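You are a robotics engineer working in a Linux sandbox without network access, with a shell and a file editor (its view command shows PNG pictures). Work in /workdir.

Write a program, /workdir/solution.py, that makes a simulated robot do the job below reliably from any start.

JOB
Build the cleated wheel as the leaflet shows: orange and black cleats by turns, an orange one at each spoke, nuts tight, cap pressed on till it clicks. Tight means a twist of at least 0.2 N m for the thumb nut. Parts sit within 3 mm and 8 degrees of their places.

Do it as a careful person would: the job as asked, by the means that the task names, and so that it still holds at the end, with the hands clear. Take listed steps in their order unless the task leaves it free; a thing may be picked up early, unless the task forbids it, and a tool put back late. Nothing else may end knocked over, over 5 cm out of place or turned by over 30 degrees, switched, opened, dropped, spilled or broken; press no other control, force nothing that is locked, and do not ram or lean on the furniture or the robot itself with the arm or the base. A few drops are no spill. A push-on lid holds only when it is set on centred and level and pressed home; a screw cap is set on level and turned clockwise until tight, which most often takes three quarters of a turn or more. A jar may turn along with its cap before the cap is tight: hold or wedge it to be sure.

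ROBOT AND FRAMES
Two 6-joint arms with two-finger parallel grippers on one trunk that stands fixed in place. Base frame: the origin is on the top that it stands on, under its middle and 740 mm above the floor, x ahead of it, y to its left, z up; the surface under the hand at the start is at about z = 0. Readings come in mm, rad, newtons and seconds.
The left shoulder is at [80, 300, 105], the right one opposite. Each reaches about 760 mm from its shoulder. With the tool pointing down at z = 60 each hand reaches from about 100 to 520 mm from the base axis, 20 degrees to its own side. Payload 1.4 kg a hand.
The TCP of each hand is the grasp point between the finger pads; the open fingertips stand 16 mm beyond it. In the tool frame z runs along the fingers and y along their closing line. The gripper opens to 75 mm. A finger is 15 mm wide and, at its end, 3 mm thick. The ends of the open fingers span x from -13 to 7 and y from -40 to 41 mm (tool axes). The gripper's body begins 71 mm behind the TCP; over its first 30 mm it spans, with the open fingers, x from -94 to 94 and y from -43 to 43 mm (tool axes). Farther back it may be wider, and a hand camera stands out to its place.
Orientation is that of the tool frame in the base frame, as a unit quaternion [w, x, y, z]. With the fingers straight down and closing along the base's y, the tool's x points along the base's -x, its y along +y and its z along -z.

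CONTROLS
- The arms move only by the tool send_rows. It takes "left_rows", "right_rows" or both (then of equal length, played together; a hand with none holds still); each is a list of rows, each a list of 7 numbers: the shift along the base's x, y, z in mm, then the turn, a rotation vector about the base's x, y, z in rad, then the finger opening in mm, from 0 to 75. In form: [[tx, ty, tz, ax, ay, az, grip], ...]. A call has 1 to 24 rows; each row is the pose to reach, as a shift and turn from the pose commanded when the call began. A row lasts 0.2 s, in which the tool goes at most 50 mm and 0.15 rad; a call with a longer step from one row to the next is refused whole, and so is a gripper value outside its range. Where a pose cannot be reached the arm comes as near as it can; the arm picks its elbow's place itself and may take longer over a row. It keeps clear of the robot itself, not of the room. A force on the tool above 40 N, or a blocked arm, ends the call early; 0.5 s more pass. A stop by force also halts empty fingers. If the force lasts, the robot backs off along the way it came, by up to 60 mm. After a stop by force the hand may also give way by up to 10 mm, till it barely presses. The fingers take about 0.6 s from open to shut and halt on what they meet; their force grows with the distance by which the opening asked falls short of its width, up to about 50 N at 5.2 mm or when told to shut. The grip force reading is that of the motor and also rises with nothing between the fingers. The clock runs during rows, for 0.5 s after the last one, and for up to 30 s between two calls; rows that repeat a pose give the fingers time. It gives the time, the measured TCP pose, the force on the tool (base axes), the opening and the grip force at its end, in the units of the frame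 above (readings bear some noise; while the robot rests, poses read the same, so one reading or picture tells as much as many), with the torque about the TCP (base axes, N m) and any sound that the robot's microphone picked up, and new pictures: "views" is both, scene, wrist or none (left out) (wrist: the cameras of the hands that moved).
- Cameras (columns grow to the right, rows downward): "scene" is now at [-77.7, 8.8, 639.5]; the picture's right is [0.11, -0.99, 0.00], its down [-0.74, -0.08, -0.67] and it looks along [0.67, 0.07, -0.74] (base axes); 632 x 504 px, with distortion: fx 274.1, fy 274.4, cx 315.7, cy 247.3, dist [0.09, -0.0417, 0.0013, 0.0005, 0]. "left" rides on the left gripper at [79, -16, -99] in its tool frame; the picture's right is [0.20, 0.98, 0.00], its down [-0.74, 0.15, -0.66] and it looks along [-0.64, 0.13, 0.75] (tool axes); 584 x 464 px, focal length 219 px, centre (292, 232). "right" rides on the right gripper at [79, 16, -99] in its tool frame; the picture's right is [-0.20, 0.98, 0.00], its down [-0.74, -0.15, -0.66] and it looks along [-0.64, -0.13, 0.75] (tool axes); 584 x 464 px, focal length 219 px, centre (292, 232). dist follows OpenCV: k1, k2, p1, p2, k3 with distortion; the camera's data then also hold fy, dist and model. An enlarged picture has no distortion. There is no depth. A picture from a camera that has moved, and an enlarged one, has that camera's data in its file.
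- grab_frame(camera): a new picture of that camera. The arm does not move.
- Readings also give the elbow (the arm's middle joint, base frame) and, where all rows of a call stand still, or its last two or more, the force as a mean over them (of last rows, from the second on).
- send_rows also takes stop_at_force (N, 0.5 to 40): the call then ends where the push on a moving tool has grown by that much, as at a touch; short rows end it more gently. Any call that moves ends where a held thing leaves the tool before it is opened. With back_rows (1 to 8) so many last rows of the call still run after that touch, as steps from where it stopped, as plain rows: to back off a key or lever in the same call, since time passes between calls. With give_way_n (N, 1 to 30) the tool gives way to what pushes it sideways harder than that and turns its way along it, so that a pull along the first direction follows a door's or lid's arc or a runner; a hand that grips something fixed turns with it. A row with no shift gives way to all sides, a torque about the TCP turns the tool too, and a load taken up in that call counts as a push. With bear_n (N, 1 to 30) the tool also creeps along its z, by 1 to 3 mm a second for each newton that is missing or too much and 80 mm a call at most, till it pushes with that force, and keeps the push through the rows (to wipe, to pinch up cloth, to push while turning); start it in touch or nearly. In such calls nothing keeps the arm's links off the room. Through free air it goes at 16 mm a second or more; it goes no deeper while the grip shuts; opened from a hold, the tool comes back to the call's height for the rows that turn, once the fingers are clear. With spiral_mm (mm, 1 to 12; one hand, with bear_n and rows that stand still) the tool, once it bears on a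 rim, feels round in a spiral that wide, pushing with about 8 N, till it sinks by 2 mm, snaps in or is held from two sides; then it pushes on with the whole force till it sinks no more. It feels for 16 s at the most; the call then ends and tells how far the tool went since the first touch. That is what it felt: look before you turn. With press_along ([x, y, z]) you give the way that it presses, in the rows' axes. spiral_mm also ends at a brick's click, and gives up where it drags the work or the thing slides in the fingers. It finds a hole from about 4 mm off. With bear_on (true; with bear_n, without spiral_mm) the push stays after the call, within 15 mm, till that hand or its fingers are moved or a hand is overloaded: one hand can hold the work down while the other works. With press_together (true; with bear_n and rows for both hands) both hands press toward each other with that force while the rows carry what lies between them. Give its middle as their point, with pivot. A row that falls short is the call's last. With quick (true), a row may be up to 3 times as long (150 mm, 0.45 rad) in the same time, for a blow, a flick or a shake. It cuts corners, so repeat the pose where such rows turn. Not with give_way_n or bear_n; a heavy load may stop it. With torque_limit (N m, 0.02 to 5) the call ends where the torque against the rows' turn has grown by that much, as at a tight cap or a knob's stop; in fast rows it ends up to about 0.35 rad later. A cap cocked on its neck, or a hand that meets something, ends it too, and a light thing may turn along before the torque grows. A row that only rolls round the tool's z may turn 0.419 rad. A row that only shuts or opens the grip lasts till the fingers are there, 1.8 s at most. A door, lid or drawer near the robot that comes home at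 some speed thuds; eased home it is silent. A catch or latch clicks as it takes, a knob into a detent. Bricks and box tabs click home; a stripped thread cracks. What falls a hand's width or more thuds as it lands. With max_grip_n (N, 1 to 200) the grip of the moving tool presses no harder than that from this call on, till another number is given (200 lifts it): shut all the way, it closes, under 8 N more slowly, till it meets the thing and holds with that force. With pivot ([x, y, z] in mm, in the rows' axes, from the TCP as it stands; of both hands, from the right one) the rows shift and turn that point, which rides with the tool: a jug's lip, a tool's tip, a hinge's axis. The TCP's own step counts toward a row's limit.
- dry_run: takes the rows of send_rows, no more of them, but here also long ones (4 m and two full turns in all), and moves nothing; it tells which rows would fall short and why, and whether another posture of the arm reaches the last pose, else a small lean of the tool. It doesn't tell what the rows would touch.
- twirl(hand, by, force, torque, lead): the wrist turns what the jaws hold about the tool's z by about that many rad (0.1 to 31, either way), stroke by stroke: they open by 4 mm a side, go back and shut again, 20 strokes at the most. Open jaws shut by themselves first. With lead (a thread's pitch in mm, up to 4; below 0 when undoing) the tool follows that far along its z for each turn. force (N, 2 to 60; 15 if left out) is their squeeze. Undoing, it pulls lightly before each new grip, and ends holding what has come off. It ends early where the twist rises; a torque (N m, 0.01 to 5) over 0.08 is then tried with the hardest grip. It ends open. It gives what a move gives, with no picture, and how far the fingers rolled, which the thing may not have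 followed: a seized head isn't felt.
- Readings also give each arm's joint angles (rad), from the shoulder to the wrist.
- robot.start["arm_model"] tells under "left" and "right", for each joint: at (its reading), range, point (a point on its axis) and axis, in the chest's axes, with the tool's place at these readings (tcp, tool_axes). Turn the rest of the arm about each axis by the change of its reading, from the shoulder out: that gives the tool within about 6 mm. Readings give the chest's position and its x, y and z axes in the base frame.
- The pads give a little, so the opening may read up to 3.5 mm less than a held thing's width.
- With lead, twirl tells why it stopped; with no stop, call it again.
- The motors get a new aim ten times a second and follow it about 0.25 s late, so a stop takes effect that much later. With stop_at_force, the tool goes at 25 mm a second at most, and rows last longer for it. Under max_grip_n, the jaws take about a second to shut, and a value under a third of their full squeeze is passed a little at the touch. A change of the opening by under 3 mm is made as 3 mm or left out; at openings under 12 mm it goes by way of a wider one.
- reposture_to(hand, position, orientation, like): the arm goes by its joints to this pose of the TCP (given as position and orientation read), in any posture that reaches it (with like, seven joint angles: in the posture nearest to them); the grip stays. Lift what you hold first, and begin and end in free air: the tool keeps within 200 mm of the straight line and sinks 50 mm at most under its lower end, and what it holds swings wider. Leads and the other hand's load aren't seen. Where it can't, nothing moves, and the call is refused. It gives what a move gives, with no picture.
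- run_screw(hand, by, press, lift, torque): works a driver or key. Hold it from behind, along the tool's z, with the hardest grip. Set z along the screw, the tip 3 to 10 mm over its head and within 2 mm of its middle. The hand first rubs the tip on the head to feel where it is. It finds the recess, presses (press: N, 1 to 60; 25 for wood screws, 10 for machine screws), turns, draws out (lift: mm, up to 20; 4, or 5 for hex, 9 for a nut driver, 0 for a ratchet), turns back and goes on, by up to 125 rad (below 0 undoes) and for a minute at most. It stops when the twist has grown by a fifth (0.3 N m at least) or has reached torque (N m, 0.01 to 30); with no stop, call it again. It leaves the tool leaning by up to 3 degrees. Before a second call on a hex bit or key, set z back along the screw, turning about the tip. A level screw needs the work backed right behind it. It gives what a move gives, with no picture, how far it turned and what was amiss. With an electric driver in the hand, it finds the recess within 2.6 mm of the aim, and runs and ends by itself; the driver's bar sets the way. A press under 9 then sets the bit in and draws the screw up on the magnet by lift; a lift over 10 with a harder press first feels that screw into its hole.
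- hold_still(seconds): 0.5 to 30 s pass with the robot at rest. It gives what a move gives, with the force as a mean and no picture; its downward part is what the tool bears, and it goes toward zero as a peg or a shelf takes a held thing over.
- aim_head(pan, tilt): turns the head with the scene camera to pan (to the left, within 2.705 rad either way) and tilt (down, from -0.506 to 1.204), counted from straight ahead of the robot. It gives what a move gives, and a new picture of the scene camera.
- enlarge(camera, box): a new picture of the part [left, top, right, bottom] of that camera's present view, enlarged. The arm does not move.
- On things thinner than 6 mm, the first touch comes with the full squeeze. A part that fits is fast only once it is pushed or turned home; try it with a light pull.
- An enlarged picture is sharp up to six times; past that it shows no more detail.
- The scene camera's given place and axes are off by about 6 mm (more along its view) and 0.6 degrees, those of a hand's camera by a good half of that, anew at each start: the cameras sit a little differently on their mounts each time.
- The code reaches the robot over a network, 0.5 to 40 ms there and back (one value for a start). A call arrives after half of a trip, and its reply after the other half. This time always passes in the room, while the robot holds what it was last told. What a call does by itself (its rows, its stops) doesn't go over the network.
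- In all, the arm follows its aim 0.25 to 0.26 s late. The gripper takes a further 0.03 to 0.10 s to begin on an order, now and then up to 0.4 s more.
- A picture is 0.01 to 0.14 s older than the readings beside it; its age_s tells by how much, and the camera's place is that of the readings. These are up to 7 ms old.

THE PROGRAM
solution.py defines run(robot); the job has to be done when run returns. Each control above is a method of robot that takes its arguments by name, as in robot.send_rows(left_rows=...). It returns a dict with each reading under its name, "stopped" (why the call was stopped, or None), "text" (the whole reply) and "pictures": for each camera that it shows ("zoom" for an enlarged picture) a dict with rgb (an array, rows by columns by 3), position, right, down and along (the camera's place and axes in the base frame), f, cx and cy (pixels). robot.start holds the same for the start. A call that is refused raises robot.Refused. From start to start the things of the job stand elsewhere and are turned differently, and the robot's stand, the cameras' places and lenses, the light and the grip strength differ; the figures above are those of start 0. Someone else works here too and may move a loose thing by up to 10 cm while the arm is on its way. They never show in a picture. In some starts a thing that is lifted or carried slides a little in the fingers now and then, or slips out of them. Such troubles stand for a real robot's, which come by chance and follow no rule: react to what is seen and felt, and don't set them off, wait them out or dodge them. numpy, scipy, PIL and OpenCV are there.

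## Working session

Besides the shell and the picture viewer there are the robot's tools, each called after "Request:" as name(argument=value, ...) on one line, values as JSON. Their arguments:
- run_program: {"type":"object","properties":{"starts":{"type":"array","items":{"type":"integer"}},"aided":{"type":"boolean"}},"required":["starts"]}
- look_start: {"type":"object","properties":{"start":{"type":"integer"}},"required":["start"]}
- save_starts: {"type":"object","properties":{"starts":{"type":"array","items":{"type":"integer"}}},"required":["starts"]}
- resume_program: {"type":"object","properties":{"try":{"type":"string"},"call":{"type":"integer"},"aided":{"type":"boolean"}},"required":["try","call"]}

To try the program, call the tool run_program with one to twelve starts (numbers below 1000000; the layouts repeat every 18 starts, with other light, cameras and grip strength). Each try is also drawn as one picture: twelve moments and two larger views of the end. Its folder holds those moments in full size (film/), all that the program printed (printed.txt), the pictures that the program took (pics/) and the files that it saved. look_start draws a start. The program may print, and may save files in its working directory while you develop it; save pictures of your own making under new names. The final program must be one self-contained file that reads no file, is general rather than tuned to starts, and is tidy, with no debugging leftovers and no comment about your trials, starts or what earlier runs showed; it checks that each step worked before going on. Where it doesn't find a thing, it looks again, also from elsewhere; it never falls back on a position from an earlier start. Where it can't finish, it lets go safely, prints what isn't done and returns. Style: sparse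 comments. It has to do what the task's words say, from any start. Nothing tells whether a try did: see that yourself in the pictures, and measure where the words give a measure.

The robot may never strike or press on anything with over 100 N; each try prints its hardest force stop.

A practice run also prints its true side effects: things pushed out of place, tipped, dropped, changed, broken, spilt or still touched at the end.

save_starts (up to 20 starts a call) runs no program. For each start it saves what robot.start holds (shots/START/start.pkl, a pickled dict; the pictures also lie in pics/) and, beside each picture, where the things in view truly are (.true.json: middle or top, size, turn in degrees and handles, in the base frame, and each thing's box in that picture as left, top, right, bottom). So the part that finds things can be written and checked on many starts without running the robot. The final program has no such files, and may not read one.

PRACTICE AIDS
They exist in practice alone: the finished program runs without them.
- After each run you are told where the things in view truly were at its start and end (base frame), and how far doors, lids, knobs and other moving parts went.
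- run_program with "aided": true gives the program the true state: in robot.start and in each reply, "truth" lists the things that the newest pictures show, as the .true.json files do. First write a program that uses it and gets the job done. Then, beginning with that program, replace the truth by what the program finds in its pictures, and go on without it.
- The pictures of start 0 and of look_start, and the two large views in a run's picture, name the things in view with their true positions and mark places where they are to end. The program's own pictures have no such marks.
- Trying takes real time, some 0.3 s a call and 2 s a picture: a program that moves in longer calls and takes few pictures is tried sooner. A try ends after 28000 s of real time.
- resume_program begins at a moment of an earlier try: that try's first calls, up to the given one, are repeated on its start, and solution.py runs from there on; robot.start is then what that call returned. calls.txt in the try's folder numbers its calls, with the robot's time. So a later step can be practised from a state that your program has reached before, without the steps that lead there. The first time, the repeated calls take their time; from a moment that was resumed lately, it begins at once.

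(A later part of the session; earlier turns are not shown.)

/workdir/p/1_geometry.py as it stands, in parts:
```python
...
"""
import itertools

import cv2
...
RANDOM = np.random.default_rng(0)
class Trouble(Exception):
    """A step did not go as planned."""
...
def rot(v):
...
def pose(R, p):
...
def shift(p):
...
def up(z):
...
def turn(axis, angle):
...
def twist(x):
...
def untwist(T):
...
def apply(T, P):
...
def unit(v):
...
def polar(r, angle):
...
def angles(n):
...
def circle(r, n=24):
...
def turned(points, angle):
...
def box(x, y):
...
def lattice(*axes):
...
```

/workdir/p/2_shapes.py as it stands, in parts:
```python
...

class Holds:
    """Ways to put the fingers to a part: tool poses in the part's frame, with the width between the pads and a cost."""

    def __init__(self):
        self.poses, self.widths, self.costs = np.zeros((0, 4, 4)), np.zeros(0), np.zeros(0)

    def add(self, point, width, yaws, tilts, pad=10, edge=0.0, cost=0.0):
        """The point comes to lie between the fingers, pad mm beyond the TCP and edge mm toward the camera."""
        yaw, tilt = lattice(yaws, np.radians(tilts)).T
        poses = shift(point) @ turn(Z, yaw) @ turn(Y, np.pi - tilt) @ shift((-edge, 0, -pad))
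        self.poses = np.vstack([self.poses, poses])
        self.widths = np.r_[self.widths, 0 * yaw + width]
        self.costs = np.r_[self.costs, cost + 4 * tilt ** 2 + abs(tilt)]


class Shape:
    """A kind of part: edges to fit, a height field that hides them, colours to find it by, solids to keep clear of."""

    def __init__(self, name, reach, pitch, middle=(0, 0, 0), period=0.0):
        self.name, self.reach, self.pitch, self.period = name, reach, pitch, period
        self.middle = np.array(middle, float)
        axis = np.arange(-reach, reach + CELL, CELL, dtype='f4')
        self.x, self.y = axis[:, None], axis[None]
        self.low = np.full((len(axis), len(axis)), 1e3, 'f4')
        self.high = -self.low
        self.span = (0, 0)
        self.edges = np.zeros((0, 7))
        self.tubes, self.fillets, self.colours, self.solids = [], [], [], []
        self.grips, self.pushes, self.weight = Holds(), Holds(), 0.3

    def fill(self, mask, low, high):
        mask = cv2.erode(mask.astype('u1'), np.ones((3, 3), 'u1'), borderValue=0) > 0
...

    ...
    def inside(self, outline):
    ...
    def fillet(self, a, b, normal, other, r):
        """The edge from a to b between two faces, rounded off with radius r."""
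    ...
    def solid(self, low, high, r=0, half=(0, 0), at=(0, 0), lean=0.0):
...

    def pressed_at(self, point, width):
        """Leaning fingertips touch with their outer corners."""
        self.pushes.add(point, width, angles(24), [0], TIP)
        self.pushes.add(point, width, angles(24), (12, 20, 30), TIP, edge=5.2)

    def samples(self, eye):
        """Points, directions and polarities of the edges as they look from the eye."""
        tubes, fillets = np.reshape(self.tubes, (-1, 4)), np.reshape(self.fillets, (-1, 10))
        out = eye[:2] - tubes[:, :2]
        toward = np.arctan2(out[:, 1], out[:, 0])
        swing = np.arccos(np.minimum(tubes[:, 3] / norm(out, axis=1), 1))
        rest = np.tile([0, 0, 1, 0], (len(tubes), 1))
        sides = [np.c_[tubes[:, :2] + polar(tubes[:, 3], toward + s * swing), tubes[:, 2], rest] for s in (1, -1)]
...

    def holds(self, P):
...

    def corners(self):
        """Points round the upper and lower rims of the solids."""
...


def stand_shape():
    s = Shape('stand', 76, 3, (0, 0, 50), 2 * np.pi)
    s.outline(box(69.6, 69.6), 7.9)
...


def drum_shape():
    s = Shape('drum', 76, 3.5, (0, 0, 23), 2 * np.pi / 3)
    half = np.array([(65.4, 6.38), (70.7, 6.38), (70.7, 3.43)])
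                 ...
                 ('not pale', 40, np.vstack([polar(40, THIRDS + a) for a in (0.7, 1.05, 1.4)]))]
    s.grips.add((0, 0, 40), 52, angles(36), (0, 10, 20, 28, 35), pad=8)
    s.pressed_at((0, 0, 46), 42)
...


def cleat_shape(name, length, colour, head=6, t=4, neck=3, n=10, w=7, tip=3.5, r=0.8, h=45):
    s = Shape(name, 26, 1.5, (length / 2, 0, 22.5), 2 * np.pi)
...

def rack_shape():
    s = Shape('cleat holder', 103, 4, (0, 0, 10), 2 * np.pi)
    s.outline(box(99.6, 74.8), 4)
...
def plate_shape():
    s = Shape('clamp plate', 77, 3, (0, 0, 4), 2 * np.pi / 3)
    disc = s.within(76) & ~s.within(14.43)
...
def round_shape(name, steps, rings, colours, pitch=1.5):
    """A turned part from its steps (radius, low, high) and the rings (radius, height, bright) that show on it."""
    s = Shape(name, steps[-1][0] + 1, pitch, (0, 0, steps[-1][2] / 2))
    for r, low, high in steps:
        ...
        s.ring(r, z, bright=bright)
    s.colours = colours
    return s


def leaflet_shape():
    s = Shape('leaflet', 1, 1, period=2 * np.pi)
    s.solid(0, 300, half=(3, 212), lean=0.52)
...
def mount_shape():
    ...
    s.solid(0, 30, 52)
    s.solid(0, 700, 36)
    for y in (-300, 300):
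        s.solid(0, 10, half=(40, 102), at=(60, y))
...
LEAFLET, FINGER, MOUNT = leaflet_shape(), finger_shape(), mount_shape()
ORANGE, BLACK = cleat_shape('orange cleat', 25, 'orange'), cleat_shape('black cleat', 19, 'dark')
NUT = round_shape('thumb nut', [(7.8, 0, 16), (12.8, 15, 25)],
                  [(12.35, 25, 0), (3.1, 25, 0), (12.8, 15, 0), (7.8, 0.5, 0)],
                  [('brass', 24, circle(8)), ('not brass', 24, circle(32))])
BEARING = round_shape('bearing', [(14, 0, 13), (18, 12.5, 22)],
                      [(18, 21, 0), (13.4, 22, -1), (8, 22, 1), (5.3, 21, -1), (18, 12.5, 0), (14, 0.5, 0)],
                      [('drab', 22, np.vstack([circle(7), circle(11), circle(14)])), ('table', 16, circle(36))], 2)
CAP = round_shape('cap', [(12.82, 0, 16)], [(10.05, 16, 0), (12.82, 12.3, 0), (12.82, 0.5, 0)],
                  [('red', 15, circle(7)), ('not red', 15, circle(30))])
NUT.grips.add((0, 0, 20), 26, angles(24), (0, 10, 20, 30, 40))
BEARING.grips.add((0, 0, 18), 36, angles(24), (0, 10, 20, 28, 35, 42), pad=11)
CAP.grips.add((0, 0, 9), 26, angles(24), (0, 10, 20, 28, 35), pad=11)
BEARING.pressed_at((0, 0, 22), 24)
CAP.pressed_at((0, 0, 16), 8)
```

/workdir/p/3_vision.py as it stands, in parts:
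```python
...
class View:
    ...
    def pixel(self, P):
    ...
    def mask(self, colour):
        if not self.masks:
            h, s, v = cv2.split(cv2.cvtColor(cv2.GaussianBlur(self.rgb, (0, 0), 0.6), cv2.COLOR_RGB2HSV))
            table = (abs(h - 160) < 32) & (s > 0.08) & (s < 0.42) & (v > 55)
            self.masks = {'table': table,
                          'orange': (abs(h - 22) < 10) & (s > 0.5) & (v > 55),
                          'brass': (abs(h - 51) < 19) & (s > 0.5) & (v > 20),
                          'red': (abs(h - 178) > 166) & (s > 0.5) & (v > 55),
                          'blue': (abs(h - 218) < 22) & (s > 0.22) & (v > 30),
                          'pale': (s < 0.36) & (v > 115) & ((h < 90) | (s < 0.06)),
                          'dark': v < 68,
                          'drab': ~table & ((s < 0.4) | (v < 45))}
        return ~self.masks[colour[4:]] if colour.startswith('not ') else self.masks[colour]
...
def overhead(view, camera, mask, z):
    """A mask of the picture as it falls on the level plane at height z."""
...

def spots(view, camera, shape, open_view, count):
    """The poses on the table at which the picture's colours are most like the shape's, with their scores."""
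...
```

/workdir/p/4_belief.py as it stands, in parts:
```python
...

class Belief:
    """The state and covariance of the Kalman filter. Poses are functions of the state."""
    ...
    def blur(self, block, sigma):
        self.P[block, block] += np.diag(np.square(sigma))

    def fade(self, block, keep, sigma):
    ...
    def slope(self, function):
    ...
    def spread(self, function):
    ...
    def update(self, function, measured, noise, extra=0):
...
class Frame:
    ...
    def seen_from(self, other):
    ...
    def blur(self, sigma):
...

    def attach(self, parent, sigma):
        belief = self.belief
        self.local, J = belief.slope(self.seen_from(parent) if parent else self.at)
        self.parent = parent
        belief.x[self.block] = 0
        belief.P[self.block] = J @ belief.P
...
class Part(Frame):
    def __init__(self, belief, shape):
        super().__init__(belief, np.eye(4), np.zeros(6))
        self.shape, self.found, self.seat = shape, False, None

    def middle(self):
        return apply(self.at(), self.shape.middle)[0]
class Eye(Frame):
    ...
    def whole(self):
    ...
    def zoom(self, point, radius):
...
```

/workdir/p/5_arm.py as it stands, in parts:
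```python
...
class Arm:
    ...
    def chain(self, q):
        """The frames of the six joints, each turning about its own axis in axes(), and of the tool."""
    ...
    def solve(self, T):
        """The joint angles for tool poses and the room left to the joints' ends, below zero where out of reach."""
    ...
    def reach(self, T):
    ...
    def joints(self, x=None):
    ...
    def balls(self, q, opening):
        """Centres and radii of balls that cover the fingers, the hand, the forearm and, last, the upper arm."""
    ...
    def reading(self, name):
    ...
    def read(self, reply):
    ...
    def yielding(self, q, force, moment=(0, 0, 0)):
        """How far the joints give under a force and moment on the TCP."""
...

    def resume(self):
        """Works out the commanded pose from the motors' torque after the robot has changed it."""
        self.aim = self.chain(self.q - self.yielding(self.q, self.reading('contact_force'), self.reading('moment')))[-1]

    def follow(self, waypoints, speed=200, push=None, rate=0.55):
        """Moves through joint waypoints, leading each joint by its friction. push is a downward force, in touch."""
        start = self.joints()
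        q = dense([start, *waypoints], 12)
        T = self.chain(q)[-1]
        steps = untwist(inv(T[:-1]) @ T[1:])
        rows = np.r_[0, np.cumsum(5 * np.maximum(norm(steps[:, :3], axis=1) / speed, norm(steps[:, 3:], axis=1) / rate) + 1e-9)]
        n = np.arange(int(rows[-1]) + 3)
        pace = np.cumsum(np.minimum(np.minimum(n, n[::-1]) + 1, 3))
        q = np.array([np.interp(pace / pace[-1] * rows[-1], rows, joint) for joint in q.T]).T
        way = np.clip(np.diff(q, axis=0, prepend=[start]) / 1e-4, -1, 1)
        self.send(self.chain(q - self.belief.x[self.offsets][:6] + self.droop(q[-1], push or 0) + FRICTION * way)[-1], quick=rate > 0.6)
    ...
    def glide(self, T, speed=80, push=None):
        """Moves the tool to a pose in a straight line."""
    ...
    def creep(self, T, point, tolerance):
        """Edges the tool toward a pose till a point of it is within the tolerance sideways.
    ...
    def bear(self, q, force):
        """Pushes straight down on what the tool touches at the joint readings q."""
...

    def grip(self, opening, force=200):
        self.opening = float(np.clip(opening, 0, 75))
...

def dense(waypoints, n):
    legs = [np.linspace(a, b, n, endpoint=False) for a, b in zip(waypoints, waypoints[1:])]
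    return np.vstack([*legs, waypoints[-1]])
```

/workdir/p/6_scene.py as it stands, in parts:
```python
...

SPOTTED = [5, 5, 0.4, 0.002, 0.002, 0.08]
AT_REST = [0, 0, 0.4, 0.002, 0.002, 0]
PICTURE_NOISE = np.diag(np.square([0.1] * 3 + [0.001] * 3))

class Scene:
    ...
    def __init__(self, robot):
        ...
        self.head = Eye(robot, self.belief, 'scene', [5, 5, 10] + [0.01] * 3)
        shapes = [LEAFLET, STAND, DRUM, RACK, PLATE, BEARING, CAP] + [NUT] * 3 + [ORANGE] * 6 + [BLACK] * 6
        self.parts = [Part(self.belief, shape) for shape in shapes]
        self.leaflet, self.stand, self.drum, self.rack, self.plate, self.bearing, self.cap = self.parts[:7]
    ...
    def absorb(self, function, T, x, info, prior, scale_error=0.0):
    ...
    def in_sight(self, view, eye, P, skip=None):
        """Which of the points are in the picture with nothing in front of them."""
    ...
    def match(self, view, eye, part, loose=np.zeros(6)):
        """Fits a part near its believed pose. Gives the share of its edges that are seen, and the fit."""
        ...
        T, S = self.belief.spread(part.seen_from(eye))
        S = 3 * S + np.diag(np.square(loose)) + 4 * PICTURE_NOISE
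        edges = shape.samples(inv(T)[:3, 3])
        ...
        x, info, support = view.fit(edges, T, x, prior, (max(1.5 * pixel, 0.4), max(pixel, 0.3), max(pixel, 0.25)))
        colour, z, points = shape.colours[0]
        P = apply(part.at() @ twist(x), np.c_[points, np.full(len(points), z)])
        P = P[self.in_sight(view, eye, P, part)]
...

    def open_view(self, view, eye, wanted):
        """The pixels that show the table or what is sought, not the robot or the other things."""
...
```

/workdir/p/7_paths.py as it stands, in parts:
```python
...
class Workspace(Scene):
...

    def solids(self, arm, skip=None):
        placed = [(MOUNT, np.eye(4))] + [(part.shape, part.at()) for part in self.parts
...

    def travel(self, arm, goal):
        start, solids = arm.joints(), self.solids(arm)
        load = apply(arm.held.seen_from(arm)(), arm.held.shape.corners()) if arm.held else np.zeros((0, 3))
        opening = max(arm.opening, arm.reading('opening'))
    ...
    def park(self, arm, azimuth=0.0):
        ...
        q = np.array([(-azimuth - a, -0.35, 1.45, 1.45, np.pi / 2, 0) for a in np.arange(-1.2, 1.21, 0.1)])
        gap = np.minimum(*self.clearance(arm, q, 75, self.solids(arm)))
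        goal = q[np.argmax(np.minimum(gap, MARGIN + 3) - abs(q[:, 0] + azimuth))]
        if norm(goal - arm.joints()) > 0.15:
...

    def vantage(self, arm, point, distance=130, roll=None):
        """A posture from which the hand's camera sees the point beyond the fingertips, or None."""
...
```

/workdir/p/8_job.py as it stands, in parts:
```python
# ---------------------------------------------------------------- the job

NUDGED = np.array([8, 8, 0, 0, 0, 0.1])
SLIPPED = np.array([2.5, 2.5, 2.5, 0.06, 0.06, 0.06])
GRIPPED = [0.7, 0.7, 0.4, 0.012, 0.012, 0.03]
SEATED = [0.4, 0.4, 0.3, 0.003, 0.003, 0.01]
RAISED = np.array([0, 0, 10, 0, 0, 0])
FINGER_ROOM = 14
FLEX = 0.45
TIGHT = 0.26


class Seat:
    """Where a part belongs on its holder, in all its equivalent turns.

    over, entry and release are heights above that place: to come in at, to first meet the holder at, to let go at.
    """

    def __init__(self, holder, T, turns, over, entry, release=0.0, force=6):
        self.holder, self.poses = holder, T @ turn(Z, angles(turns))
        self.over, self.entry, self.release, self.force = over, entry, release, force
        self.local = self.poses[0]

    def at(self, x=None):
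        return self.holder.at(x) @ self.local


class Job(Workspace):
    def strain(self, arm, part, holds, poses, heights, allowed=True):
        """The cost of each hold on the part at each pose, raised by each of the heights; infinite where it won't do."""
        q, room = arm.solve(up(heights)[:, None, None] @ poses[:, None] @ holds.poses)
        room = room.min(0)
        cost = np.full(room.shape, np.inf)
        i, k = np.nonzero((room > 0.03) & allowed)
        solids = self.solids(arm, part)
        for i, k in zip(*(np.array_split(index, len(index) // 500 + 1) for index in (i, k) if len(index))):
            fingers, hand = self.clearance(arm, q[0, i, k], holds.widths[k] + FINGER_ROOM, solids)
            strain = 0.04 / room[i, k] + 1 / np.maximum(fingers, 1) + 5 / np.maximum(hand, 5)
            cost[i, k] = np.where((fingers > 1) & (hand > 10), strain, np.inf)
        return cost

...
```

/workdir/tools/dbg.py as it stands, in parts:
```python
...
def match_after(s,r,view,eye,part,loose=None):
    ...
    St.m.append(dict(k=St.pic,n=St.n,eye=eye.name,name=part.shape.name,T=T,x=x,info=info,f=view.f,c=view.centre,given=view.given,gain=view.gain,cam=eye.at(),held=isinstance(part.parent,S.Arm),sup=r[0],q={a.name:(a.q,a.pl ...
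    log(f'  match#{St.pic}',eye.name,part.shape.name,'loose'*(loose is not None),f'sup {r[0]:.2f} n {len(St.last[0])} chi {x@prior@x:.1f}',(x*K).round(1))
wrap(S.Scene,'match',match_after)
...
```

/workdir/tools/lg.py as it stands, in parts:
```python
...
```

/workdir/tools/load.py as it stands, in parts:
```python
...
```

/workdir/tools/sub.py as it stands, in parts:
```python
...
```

```bash
cd /workdir && cat > tools/peck.py <<'EOF'
import re,glob,sys,numpy as np
R=[];C=[]
for f in sorted(glob.glob(f'/workdir/runs/{sys.argv[1]}*/log.txt')):
    last=None;name=''
    for l in open(f):
        m=re.match(r'\[(\d+)\] (miss|PECK|PLAN)(.*)',l)
        if ' move ' in l: moved=True
        if not m: continue
        if m[2]=='PLAN': name=m[3]; continue
        v=np.array(m[3].strip(' []').split(),float)
        if m[2]=='miss':
            if last is not None and not moved and 'cleat' in name: C.append((int(m[1])-n-2,np.hypot(*last[:2]),np.hypot(*v[:2])))
            last=v;n=int(m[1]);moved=False
        elif 'cleat' in name: R.append((np.hypot(*last[:2]),v[2]<39,*last[:2],int(name.split()[-2]),int(f.split('start')[1].split('/')[0]),n)); last=None
np.set_printoptions(precision=2,suppress=True,linewidth=200)
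R=np.array(R);C=np.array(C)
for a,b in ((0,.4),(.4,.7),(.7,1),(1,5)):
    k=(R[:,0]>=a)&(R[:,0]<b); print(a,b,k.sum(),R[k,1].mean())
print(R[R[:,1]==0][:,2:].T)
print('creeps',len(C),np.bincount(C[:,0].astype(int)),(C[:,2]<.7).mean(),np.median(C[:,1]),np.median(C[:,2]))
EOF
python3 tools/peck.py 034
```

```text
0 0.4 20 0.55
0.4 0.7 26 0.7307692307692307
0.7 1 2 0.5
1 5 2 0.5
[[  0.52   0.51  -1.63   0.51   0.19  -0.01  -0.18   0.37  -0.36   0.15   0.27   0.57  -0.19   0.12  -0.25   0.02   0.22   0.24]
 [  0.59   0.43   0.13  -0.21  -0.29  -0.22   0.6   -0.26  -0.38  -0.33  -0.09  -0.35   0.31  -0.33  -0.4    0.21   0.23  -0.05]
 [ 23.    23.    23.    23.    23.    23.    23.    23.    23.    23.    23.    24.    24.    24.    24.    23.    23.    23.  ]
 [  1.     1.     1.     1.     1.     1.     1.     1.     1.     1.     1.     2.     2.     2.     2.     3.     3.     3.  ]
 [180.   219.   253.   258.   262.   266.   270.   292.   304.   311.   315.   243.   247.   251.   268.   404.   501.   509.  ]]
creeps 34 [ 0  5  3  4  3  2  2  2 13] 0.6176470588235294 0.9695302583549322 0.4968571910241789
```

```bash
cd /workdir && python3 tools/lg.py 034_start3 615 775 'STROKE'; python3 tools/lg.py 034_start3 652 666 
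```

```text
[621] STROKE 50 [0.06 0 0.01] 6.009855201662873
[625] STROKE 50 [-0.1 0.06 0.02] 5.329299646107316
[629] STROKE 50 [0.07 -0.12 0.06] 4.648744090551759
[633] STROKE 50 [-0.07 0.07 0.03] 3.9681885349962016
[637] STROKE 50 [-0.08 -0.15 0.02] 3.2876329794406445
[641] STROKE 50 [0.1 -0.16 0 ] 2.6070774238850873
[645] STROKE 50 [0.06 -0.2 0.03] 1.9265218683295302
[649] STROKE 50 [-0.01 -0.24 0.04] 1.2459663127739873
[653] STROKE 50 [0.01 -0.11 0.2 ] 0.5654107572184159
[726] STROKE 50 [-0.02 -0.11 -0.01] 6.069477195075578
[730] STROKE 50 [-0.01 -0.02 0 ] 5.388921639520021
[734] STROKE 50 [0.12 -0.15 0.08] 4.7083660839644494
[738] STROKE 50 [0 0.02 0.04] 4.0278105284089065
[742] STROKE 50 [-0.08 0.09 -0.01] 3.3472549728533494
[746] STROKE 50 [-0.06 0.14 0.03] 2.666699417297778
[750] STROKE 50 [0.03 -0.15 0.03] 1.986143861742221
[754] STROKE 50 [0.02 -0.08 0.01] 1.305588306186678
[758] STROKE 50 [0.02 -0.11 0.17] 0.6250327506311066
[652] grip right (0, 30) 25.2 28.1
[652] TWISTS [0, 0, 0] 25.2
[653] move right 50 [294 -122 116] err [-1.4 2.1 -0.3] [9 10 -10 5 4 -28] F [-0.3 -0.9 1.2]
[653] STROKE 50 [0.01 -0.11 0.2 ] 0.5654107572184159
[654] grip right (36,) 36.1 0.0
[655] move right 50 [294 -122 115] err [0.9 0.2 -0.5] [-1 4 -2 -2 1 4] F [1.4 1.5 -0.6]
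[656] grip right (0, 200) 24.9 49.8
[657] move right 1 [294 -122 115] err [-1.2 0.6 -1 ] [2 -1 5 3 -1 -37] F [1.2 -0.4 -0.1]
[658] move right 1 [294 -122 115] err [-0.1 -0 -1.1] [2 1 4 3 6 -35] F [-1 -2.1 0 ]
[659] move right 1 [294 -122 115] err [-0.9 0.8 -0.9] [4 -2 6 1 1 -36] F [-0.5 -0.5 0.5]
[660] move right 1 [294 -122 115] err [-0.5 0.4 -0.8] [2 -1 4 2 -1 -31] F [-0.1 0.6 0.2]
[661] move right 1 [294 -122 115] err [-0 0.2 -0.9] [1 0 4 1 1 -29] F [-0.1 -0.7 -0.1]
[662] move right 1 [294 -122 115] err [-0.6 0.5 -0.9] [2 4 -1 8 -2 -32] F [1 -0.6 0.1]
[663] move right 1 [294 -122 115] err [-0.4 0.7 -0.8] [3 2 1 6 -1 -40] F [-0.2 -1 -0.7]
[664] move right 1 [294 -122 115] err [-0.6 0.9 -1 ] [6 -3 7 -1 1 -40] F [-0.2 -1.1 -0.8]
[664] TWISTS [0, 0, 0, np.float64(0.32), np.float64(0.41), np.float64(0.31), np.float64(0.19), np.float64(0.25), np.float64(0.31), np.float64(0.26), np.float64(0.34)] 24.9
[665] grip right (38,) 37.8 0.0
[666] move right 6 [294 -121 165] err [-0.4 0.1 0 ] [0 -5 5 -4 -2 -4] F [-0.9 -0.8 -1.1]
```

```bash
cd /workdir && cp -r p p_old34 && python3 - <<'EOF'
import sys; sys.path.insert(0,'tools')
from sub import *
# ---- geometry
open('p/1_geometry.py','a').write('''

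def level(points, z):
    return np.c_[points, np.full(len(points), z)]


def dense(waypoints, n):
    legs = [np.linspace(a, b, n, endpoint=False) for a, b in zip(waypoints, waypoints[1:])]
    return np.vstack([*legs, waypoints[-1]])


def outside(a, b):
    """The signed distance from a corner, given the distances beyond its two faces."""
    return np.hypot(np.maximum(a, 0), np.maximum(b, 0)) + np.minimum(np.maximum(a, b), 0)


def distances(points, solids, limit=70.0):
    """How far the points are from the nearest solid, a box of half sizes x, y, z that is widened by r."""
    flat = np.reshape(points, (-1, 3)).astype('f4')
    gaps = np.full(len(flat), float(limit))
    for T, (x, y, z, r) in solids:
        P = abs((flat - T[:3, 3].astype('f4')) @ T[:3, :3].astype('f4')).T
        a, b, c = P[0] - x, P[1] - y, P[2] - z
        near = np.flatnonzero((c < limit) & (a < r + limit) & (b < r + limit))
        gaps[near] = np.minimum(gaps[near], outside(outside(a[near], b[near]) - r, c[near]))
    return gaps.reshape(np.shape(points)[:-1])


def cheapest(cost):
    return np.unravel_index(np.argmin(cost), np.shape(cost))
''')
between(5,"\n\ndef dense(",None,"")
# ---- shapes
between(2,"class Holds:","    def fill(self",'''class Holds:
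    """Ways to put the fingers to a part: tool poses in the part's frame, with the width between the pads and a cost."""

    def __init__(self, poses=()):
        self.poses, self.widths, self.costs = np.reshape(poses, (-1, 4, 4)), np.zeros(len(poses)), np.zeros(len(poses))

    def add(self, point, width, yaws, tilts, pad=10.0, edge=0.0, cost=0.0):
        """The point comes to lie between the fingers, pad mm beyond the TCP and edge mm toward the camera."""
        yaw, tilt = lattice(yaws, np.radians(tilts)).T
        poses = shift(point) @ turn(Z, yaw) @ turn(Y, np.pi - tilt) @ shift((-edge, 0, -pad))
        self.poses = np.vstack([self.poses, poses])
        self.widths, self.costs = np.r_[self.widths, 0 * yaw + width], np.r_[self.costs, 0 * yaw + cost]


class Shape:
    """A kind of part: edges to fit, a height field that hides them, colours to find it by, solids to keep clear of."""

    def __init__(self, name, reach, pitch, middle=(0, 0, 0), turns=1):
        self.name, self.reach, self.pitch, self.turns = name, reach, pitch, turns
        self.middle, self.symmetry, self.big = np.array(middle, float), turn(Z, angles(turns)), reach > 50
        axis = np.arange(-reach, reach + CELL, CELL, dtype='f4')
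        self.x, self.y = axis[:, None], axis[None]
        self.low = np.full((len(axis), len(axis)), 1e3, 'f4')
        self.high = -self.low
        self.span = (0, 0)
        self.edges = np.zeros((0, 7))
        self.tubes, self.fillets, self.colours, self.solids = [], [], [], []
        self.grips, self.pushes, self.weight = Holds(), Holds(), 0.3
        self.rests = [shift(-self.middle * (1, 1, 0))]

''')
between(2,"    def pressed_at(","    def samples(",'''    def pressed_at(self, point, width):
        """Leaning fingertips touch with their outer corners."""
        yaws = angles(24)[:24 // self.turns]
        self.pushes.add(point, width, yaws, [0], TIP)
        self.pushes.add(point, width, yaws, (12, 20, 30), TIP, edge=5.2, cost=0.5)

    def lies(self, roll):
        """Adds a way to rest on the table."""
        T = turn(X, roll) @ shift(-self.middle)
        self.rests.append(up(-apply(T, self.corners)[:, 2].min()) @ T)

''')
between(2,"    def corners(self):","def stand_shape",'''    @functools.cached_property
    def rims(self):
        """For each solid, points round its upper and lower rim."""
        outlines = [circle(r, 16) if r else box(x, y)[:4] for _, (x, y, z, r) in self.solids]
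        return [apply(T, np.vstack([level(rim, -size[2]), level(rim, size[2])]))
                for (T, size), rim in zip(self.solids, outlines)]

    @functools.cached_property
    def corners(self):
        return np.vstack(self.rims)

    @functools.cached_property
    def body(self):
        """Points spread through the part's inside."""
        P = RANDOM.uniform(self.corners.min(0), self.corners.max(0), (8000, 3))
        P = P[self.holds(P[:, None] + 0.5 * np.r_[np.eye(3), -np.eye(3)]).all(1)]
        chosen, gaps = [], norm(P - self.middle, axis=1)
        for _ in range(70):
            chosen.append(P[gaps.argmax()])
            gaps = np.minimum(gaps, norm(P - chosen[-1], axis=1))
        return np.array(chosen)


def both_ways(*values):
    return np.r_[values, np.negative(values)]


''')
sub(2,"Shape('stand', 76, 3, (0, 0, 50), 2 * np.pi)","Shape('stand', 76, 3, (0, 0, 50))")
sub(2,"(0, 0, 23), 2 * np.pi / 3)","(0, 0, 23), 3)")
sub(2,"(0, 0, 4), 2 * np.pi / 3)","(0, 0, 4), 3)")
sub(2,"(0, 0, 10), 2 * np.pi)","(0, 0, 10))")
sub(2,", period=2 * np.pi)",")")
sub(2,"angles(36)","angles(36)[:12]",2)
between(2,"def cleat_shape(","def rack_shape",'''def cleat_shape(name, length, colour, lying):
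    s = Shape(name, 26, 1.5, (length / 2, 0, 22.5))
    half = np.array([(0, -6), (4, -6), (4, -3), (10, -3), (10, -7), (length, -3.5)])
    outline = np.vstack([half, half[::-1] * (1, -1), half[:1]])
    faces = unit(np.cross(level(np.diff(outline, axis=0), 0), Z))
    for a, b, face in zip(outline, outline[1:], faces):
        s.fillet((*a, 45), (*b, 45), face, Z, 0.8)
        s.fillet((*a, 0), (*b, 0), face, -Z, 0.8)
    s.pitch = 2.5
    for k in (0, 1, 4, 5, 6, 7, 10, 11):
        s.fillet((*outline[k], 0), (*outline[k], 45), faces[k - 1], faces[k], 0.8)
    s.fill(cv2.erode(s.inside(outline).astype('u1'), None), 0.2, 44.8)
    s.solid(0, 45, half=(5, 7), at=(5, 0))
    s.solid(0, 45, half=(length / 2, 3.5), at=(length / 2, 0))
    s.colours = [(colour, 45, [(2, -3), (2, 3), (7, 0), (13, -3), (13, 3), (length - 3, 0)])]
    s.symmetry = shift(s.middle) @ turn(X, angles(2)) @ shift(-s.middle)
    s.grips.add((10, 0, 37), 14, angles(2), range(-20, 41, 10))
    s.grips.add((length / 2, 0, 37), length, both_ways(np.pi / 2), range(-20, 41, 10), cost=0.25)
    for z, tilts in ((36, both_ways(48, 54, 60)), (24, both_ways(75, 90))):
        s.grips.add((10, 0, z), 14, angles(2), tilts, pad=11, cost=0.5)
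        s.grips.add((length / 2, 0, z), length, both_ways(np.pi / 2, lying, np.pi - lying), tilts, pad=11, cost=0.5)
    s.pressed_at((7, 0, 45), 0)
    s.lies(lying)
    return s


''')
sub(2,"pitch, (0, 0, steps[-1][2] / 2))","pitch, (0, 0, steps[-1][2] / 2), 24)")
sub(2,"    s.colours = colours\n","    s.colours = colours\n    s.lies(np.pi / 2)\n")
sub(2,"    s.solid(0, 700, 36)\n","    s.solid(0, 520, 36)\n    s.solid(520, 700, 36)\n")
sub(2,"cleat_shape('orange cleat', 25, 'orange'), cleat_shape('black cleat', 19, 'dark')","cleat_shape('orange cleat', 25, 'orange', 0.23), cleat_shape('black cleat', 19, 'black', -0.1)")
sub(2,"both_ways(np.pi / 2, lying, np.pi - lying)","both_ways(*np.pi / 2 + np.array([0, dip, -dip]))")
sub(2,"colour, lying):","colour, dip):")
sub(2,"s.lies(lying)","s.lies(turn(Y, dip) @ turn(X, np.pi / 2))")
sub(2,"s.lies(np.pi / 2)","s.lies(turn(Y, np.pi / 2))")
sub(2,"def lies(self, roll):","def lies(self, attitude):")
sub(2,"T = turn(X, roll) @ shift(-self.middle)","T = attitude @ shift(-self.middle)")
between(2,"NUT = round_shape",None,'''NUT = round_shape('thumb nut', [(7.8, 0, 16), (12.8, 15, 25)],
                  [(12.35, 25, 0), (3.1, 25, 0), (12.8, 15, 0), (7.8, 0.5, 0), (3.5, 0, 0)],
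                  [('brass', 24, circle(8)), ('not brass', 24, circle(32))])
BEARING = round_shape('bearing', [(14, 0, 13), (18, 12.5, 22)],
                      [(18, 21, 0), (13.4, 22, -1), (8, 22, 1), (5.3, 21, -1), (18, 12.5, 0), (14, 0.5, 0), (6, 0, 0)],
                      [('drab', 22, np.vstack([circle(7), circle(11), circle(14)])), ('table', 16, circle(36))], 2)
CAP = round_shape('cap', [(12.82, 0, 16)], [(10.05, 16, 0), (12.82, 12.3, 0), (12.82, 0.5, 0), (6, 0, 0)],
                  [('red', 15, circle(7)), ('not red', 15, circle(30))])
FROM_ABOVE, FROM_BELOW = (0, 10, 20, 28, 35, *both_ways(42, 45, 48, 90)), (180, *both_ways(132, 135, 138))
NUT.grips.add((0, 0, 20), 26, [0], FROM_ABOVE)
NUT.grips.add((0, 0, 6), 16, [0], FROM_BELOW)
BEARING.grips.add((0, 0, 18), 36, [0], FROM_ABOVE, pad=11)
BEARING.grips.add((0, 0, 4), 28, [0], FROM_BELOW, pad=11)
CAP.grips.add((0, 0, 9), 26, [0], FROM_ABOVE, pad=11)
CAP.grips.add((0, 0, 5), 26, [0], FROM_BELOW, pad=11)
BEARING.pressed_at((0, 0, 22), 24)
CAP.pressed_at((0, 0, 16), 8)
''')
sub(1,"import itertools\n","import functools\nimport itertools\n")
# ---- vision
sub(3,"""'orange': (abs(h - 22) < 10) & (s > 0.5) & (v > 55),
                          'brass': (abs(h - 51) < 19) & (s > 0.5) & (v > 20),
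                          'red': (abs(h - 178) > 166) & (s > 0.5) & (v > 55),""","""'orange': (abs(h - 23) < 11) & (s > 0.5) & (v > 25),
                          'brass': (abs(h - 56) < 23) & (s > 0.46) & (v > 20),
                          'red': (abs(h - 178) > 165) & (s > 0.45) & (v > 35),""")
sub(3,"""'dark': v < 68,""","""'dark': v < 68,
                          'black': (v < 60) & (np.ptp(rgb, axis=2) < 12),""")
sub(3,"            h, s, v = cv2.split(cv2.cvtColor(cv2.GaussianBlur(self.rgb, (0, 0), 0.6), cv2.COLOR_RGB2HSV))","            rgb = cv2.GaussianBlur(self.rgb, (0, 0), 0.6)\n            h, s, v = cv2.split(cv2.cvtColor(rgb, cv2.COLOR_RGB2HSV))")
between(3,"def spots(",None,'''def spots(view, camera, colours, yaws, open_view, count):
    """The poses on the table at which the picture is most like a pattern of colours, best first."""
    masks = [np.where(open_view, view.mask(colour), 0.7 * colour.startswith(('not', 'table'))) for colour, _, _ in colours]
    layers = [overhead(view, camera, mask, z) for mask, (_, z, _) in zip(masks, colours)]
    best, best_yaw = np.zeros((2, *GRID.shape[:2]))
    for yaw in yaws:
        score = 1
        for layer, (_, _, points) in zip(layers, colours):
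            cells = np.round(turned(points, yaw) / GRID_STEP).astype(int)
            half = abs(cells).max()
            kernel = np.zeros((2 * half + 1, 2 * half + 1), 'f4')
            np.add.at(kernel, tuple((cells + half).T), 1 / len(cells))
            score = score * cv2.filter2D(layer, -1, kernel, borderType=cv2.BORDER_CONSTANT)
        best_yaw[score > best] = yaw
        best = np.maximum(best, score)
    found = []
    while len(found) < count and best.max() > 0.2:
        i = cheapest(-best)
        found.append(shift(GRID[i]) @ turn(Z, best_yaw[i]))
        best[norm(GRID - GRID[i], axis=2) < 20 + norm(colours[0][2], axis=1).max()] = 0
    return found


def climb(shape, poses, silhouettes):
    """Shifts and turns each pose till the shape lies within the silhouettes, given as view, camera and mask."""
    maps = [sum(cv2.GaussianBlur(mask.astype('f4'), (0, 0), sigma) for sigma in (1, 4, 16)) / 3 for _, _, mask in silhouettes]
    body, poses = shape.body - shape.middle, poses @ shift(shape.middle)
    for size in np.geomspace(14, 0.6, 36):
        steps = RANDOM.normal(0, size * np.repeat([1, 0.7 / shape.reach], 3), (len(poses), 8, 6))
        steps[:, 0] = 0
        trials = poses[:, None] @ twist(steps)
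        score = 0
        for (view, camera, _), soft in zip(silhouettes, maps):
            uv = view.pixel(apply(inv(camera) @ trials, body)).reshape(-1, len(body), 2)
            score = score + cv2.remap(soft, np.clip(uv, -9, 9999).astype('f4'), None, cv2.INTER_LINEAR).mean(1).reshape(-1, 8)
        poses = trials[np.arange(len(poses)), score.argmax(1)]
    return poses[np.argsort(-score.max(1))] @ shift(-shape.middle)
''')
# ---- belief
sub(4,"        self.P[block, block] += np.diag(np.square(sigma))","        self.P[block, block] += covariance(sigma)")
sub(4,"class Belief:",'''def covariance(sigma):
    """sigma holds a deviation for each axis, or independent deviations as rows."""
    rows = np.diag(sigma) if np.ndim(sigma) == 1 else sigma
    return rows.T @ rows


class Belief:''')
between(4,"    def attach(self","        self.parent = parent\n        belief.x",'''    def attach(self, parent, sigma, symmetry=np.eye(4)):
        belief = self.belief
        self.local, J = belief.slope(lambda x: self.seen_from(parent)(x) @ symmetry)
''')
sub(4,"self.shape, self.found, self.seat = shape, False, None","self.shape, self.found, self.lost, self.seat = shape, False, False, None")
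sub(4,"    def middle(self):",'''    def lose(self):
        self.put(self.at(), np.zeros(6))
        self.found, self.lost, self.seat = False, True, None

    def in_own_axes(self, sigma):
        return np.diag(sigma) @ np.kron(np.eye(2), self.at()[:3, :3])

    def middle(self):''')
# ---- arm
between(5,"    def resume(self):","    def follow(",'''    def resume(self):
        """After a stop the robot has changed the commanded pose; this makes it a known one again."""
        for rise in (0, 20, 50):
            aim = self.chain(self.reach(up(rise) @ self.chain(self.q + self.sag)[-1]))[-1]
            quaternion = np.roll(Rotation.from_matrix(aim[:3, :3]).as_quat(), 1)
            try:
                self.read(self.robot.reposture_to(hand=self.name, position=aim[:3, 3].tolist(), orientation=quaternion.tolist(),
                                                  like=self.reading('joint angles').tolist()))
                self.aim = aim
                return
            except self.robot.Refused as e:
                self.note('REFUSED', e)
                self.aim = self.chain(self.q - self.yielding(self.q, self.reading('contact_force'), self.reading('moment')))[-1]

''')
sub(5,"    def grip(self, opening, force=200):",'''    def holding(self):
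        return self.held.seen_from(self)()

    def carry(self, T, speed=80, push=None):
        self.glide(T @ inv(self.holding()), speed, push)

    def grip(self, opening, force=200):''')
# ---- scene
sub(6,"S = 3 * S + np.diag(np.square(loose)) + 4","S = 3 * S + covariance(loose) + 4")
between(6,"        colour, z, points = shape.colours[0]\n","    def open_view(",'''        P = apply(part.at() @ twist(x), shape.body)
        P = P[self.in_sight(view, eye, P, part)]
        u, v = np.round(view.pixel(apply(inv(eye.at()), P))).astype(int).T
        coloured = view.mask(shape.colours[0][0])[v, u].mean() if len(P) > 5 and not shape.big else 1
        self.coloured = coloured
        return support.mean() * min(1, coloured / (0.3 if shape is BEARING else 0.6)), (T, x, info, prior)

    def measure(self, view, eye, part, loose=None):
        """Updates the belief from a part in a picture and gives its support, or zero where it is not seen.

        loose is how far it may have been moved unnoticed.
        """
        support, fit = self.match(view, eye, part)
        if loose is not None:
            moved_support, moved_fit = self.match(view, eye, part, loose)
            if moved_support > max(support + 0.05, SEEN):
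                part.blur(loose)
                support, fit = moved_support, moved_fit
        if support <= SEEN:
            return 0.0
        self.absorb(part.seen_from(eye), *fit, 0.002 if part.shape.big else 0.04)
        return support

    def frame(self, eye, part, margin=8):
        T, S = self.belief.spread(part.seen_from(eye))
        radius = norm(part.shape.corners - part.shape.middle, axis=1).max()
        return eye.zoom(part.middle(), 0.9 * radius + margin + 2 * np.sqrt(S.diagonal()[:3].max()))

    def look(self, eye, part, loose=None):
        return self.measure(self.frame(eye, part, 8 if loose is None else 8 + 2 * abs(loose).max()), eye, part, loose)

''')
between(6,"    def open_view(",None,'''    def open_view(self, view, eye, blank, on_table=True):
        """The pixels that show neither the robot nor the found parts of the shapes to blank."""
        to_camera, camera = inv(eye.at()), inv(self.table) @ eye.at()
        pixels = np.stack(np.meshgrid(*map(np.arange, view.size)), -1)
        rays = np.dstack([(pixels - view.centre) / view.f, np.ones(pixels.shape[:2])]) @ camera[:3, :3].T
        hits = camera[:2, 3] + rays[..., :2] * (camera[2, 3] - 20) / np.maximum(-rays[..., 2:], 1e-3)
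        mask = ((abs(hits) < self.table_half).all(2) | (not on_table)).astype('u1')
        parts = sorted((part for part in self.parts if part.found), key=lambda part: part.middle()[2])
        for shape, T in [(part.shape, part.at()) for part in parts] + [(MOUNT, np.eye(4))]:
            for rim in shape.rims:
                P = apply(to_camera @ T, rim)
                if P[:, 2].min() > 10 and shape in (*blank, MOUNT, PLATE):
                    hull, value = cv2.convexHull(np.round(view.pixel(P)).astype('i4')), int(shape not in (*blank, MOUNT))
                    cv2.polylines(cv2.fillConvexPoly(mask, hull, value), [hull], True, value, int(5 * view.f / P[0, 2]) + 1)
        for arm in self.arms:
            centres, radii = arm.balls(arm.joints(), arm.reading('opening'))
            for P, r in zip(apply(to_camera, centres), radii):
                if P[2] > r + 20:
                    cv2.circle(mask, view.pixel(P).astype(int).tolist(), int(view.f * max(r, 10) / P[2]), 0, -1)
        return mask > 0

    def find(self, part, eye, view):
        """Looks for a part that stands on the table by its colours and confirms it by its edges."""
        shape, part.found = part.shape, False
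        open_view = self.open_view(view, eye, SHAPES, shape is not LEAFLET)
        for T in spots(view, eye.at(), shape.colours, angles(72)[:72 // shape.turns], open_view, 2):
            sigma = np.multiply(SPOTTED, [2, 2, 1, 1, 1, shape.big])
            part.put(T, sigma)
            if shape is not LEAFLET:
                close = self.frame(eye, part, 15)
                poses = T @ turn(Z, {STAND: angles(4), DRUM: angles(24)[:8]}.get(shape, [0]))
                self.choose(part, poses, sigma, [(close, eye)])
                if not self.measure(close, eye, part) or self.taken(part):
                    continue
            for found in [part] + [cleat for cleat in self.cleats if cleat.parent is part]:
                found.found = True
            return True
        return False

    def choose(self, part, poses, sigma, views):
        """Puts the part at that one of the poses near which it fits the views best."""
        supports = []
        for T in poses:
            part.put(T, sigma)
            supports.append(sum(self.match(view, eye, part)[0] for view, eye in views))
        part.put(poses[np.argmax(supports)], sigma)

    def taken(self, part):
        """Whether a part was mistaken for another one that is known to be there."""
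        return any(other.found and not other.shape.big and norm(other.middle() - part.middle()) < 15 for other in self.parts)
''')
sub(6,"AT_REST = [0, 0, 0.4, 0.002, 0.002, 0]\n","SEEN = 0.36\n")
sub(6,"""        shapes = [LEAFLET, STAND, DRUM, RACK, PLATE, BEARING, CAP] + [NUT] * 3 + [ORANGE] * 6 + [BLACK] * 6
        self.parts = [Part(self.belief, shape) for shape in shapes]""","        self.parts = [Part(self.belief, shape) for shape in SHAPES]")
sub(6,"SPOTTED = [","SHAPES = [LEAFLET, STAND, DRUM, RACK, PLATE, BEARING, CAP] + [NUT] * 3 + [ORANGE] * 6 + [BLACK] * 6\nSPOTTED = [")
# ---- paths
between(7,"    def solids(self","    def travel(",'''    def solids(self, skip=None, floor=-2.0):
        placed = [(MOUNT, np.eye(4))] + [(part.shape, part.at()) for part in self.parts
                                        if part.found and part is not skip and part.parent not in self.arms]
        solids = [(at @ T, size) for shape, at in placed for T, size in shape.solids]
        solids.append((up(floor - 1000), (9000, 9000, 1000, 0)))
        robot = inv(self.table)[:3, 3]
        for way in (X, -X, Y, -Y):
            edge = abs(way[:2]) @ self.table_half
            if edge - robot @ way > 300:
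                solids.append((self.table @ shift(way * (edge + 2000)), (2000, 2000, 2000, 0)))
        return solids

    def obstacles(self, arm):
        """What a travelling arm keeps off: the solids, the other arm and the layer in which unseen things may lie."""
        other = self.other(arm)
        centres, radii = other.balls(other.joints(), other.opening)
        return [*self.solids(floor=30 if self.stand.found else SPINDLE_TOP),
                *[(shift(centre), (0, 0, r, r)) for centre, r in zip(centres, radii) if r > 20],
                (other.at() @ shift((-44, 0, -45)), (50, 50, 61, 0))]

    def other(self, arm):
        return self.arms[arm is self.arms[0]]

    def nearest_arm(self, point):
        return min(self.arms, key=lambda arm: norm(point - arm.base))

    @staticmethod
    def clearance(arm, q, opening, solids, load=np.zeros((0, 3))):
        """How far the fingers with their load, and the rest of the arm, are from the nearest solid, per posture."""
        centres, radii = arm.balls(q, opening)
        upper_arm, fingers = centres[:, -4:], len(load) + 2 * len(FINGER_BALLS)
        centres = np.concatenate([apply(arm.chain(q)[-1], load), centres[:, :-4]], 1)
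        gaps = norm(centres[:, :, None] - upper_arm[:, None], axis=3).min(2) - 38
        gaps[:, -4:] = np.inf
        gaps = np.minimum(gaps, distances(centres, solids, 72)) - np.r_[np.zeros(len(load)), radii[:-4]]
        return gaps[:, :fingers].min(1), gaps[:, fingers:].min(1)

''')
sub(7,"""arm.joints(), self.solids(arm)
        load = apply(arm.held.seen_from(arm)(), arm.held.shape.corners())""","""arm.joints(), self.obstacles(arm)
        load = apply(arm.holding(), arm.held.shape.corners)""")
sub(7,"gap = np.minimum(*self.clearance(arm, q, 75, self.solids(arm)))\n        goal","gap = np.minimum(*self.clearance(arm, q, 75, self.obstacles(arm)))\n        goal")
between(7,"    def vantage(self",None,'''    def face(self, arm, point, distance, roll=0.0, slant=0.0):
        """Brings the hand's camera to where it sees a point beyond the fingertips, from aside by the slant."""
        self.park(self.other(arm), 0.3)
        outward = unit((point - arm.base) * (1, 1, 0))
        aside = np.cross(Z, outward)
        lean, side, yaw, factor = lattice(np.arange(-0.2, 1.3, 0.2), (-0.5, -0.25, 0, 0.25, 0.5), angles(18), (1, 1.3, 1.7)).T
        R = (turn(aside, -lean) @ turn(outward, side) @ turn(Z, yaw) @ turn(Y, np.pi))[:, :3, :3]
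        rays = R @ (-0.23, 0, 0.97) * (distance * factor)[:, None]
        q, room = arm.solve(pose(R, point - rays - R @ arm.eye.local[:3, 3]))
        cost = abs(q[:, 5] - roll) + 2 * norm(unit(rays) - unit(slant * aside - Z), axis=1) + 2 * factor + abs(side)
        order = np.argsort(np.where(room > 0.05, cost, np.inf))[:min(400, (room > 0.05).sum())]
        if len(order):
            sight = distances(point - rays[order, None] * np.linspace(0.12, 1, 30)[:, None], self.solids(self.stand))
            cost[order] += 3 * (sight.min(1) < 0)
            order = order[np.minimum(*self.clearance(arm, q[order], 75, self.obstacles(arm))) > MARGIN]
        if len(order):
            arm.opening = 75.0
            self.travel(arm, q[order[cost[order].argmin()]])
        return len(order) > 0

    def calibrate(self, arm):
        """Learns the arm's errors from views of the stand."""
        for roll in (0, 1.3, -1.3):
            if self.face(arm, self.stand.middle(), 250, roll) and self.look(arm.eye, self.stand):
                self.look(arm.eye, self.stand)
        self.park(arm)

    def likeness(self, view, eye, shape):
        """The pixels in which a fallen part may show, leaving out the found things of its colour."""
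        alike = [other for other in SHAPES if other is not PLATE] if shape is BEARING else [shape, LEAFLET]
        return self.open_view(view, eye, alike + [ORANGE, NUT, CAP])

    def locate(self, part, point):
        """Finds the pose of a part that lies anyhow near a point, from its silhouettes and then its edges."""
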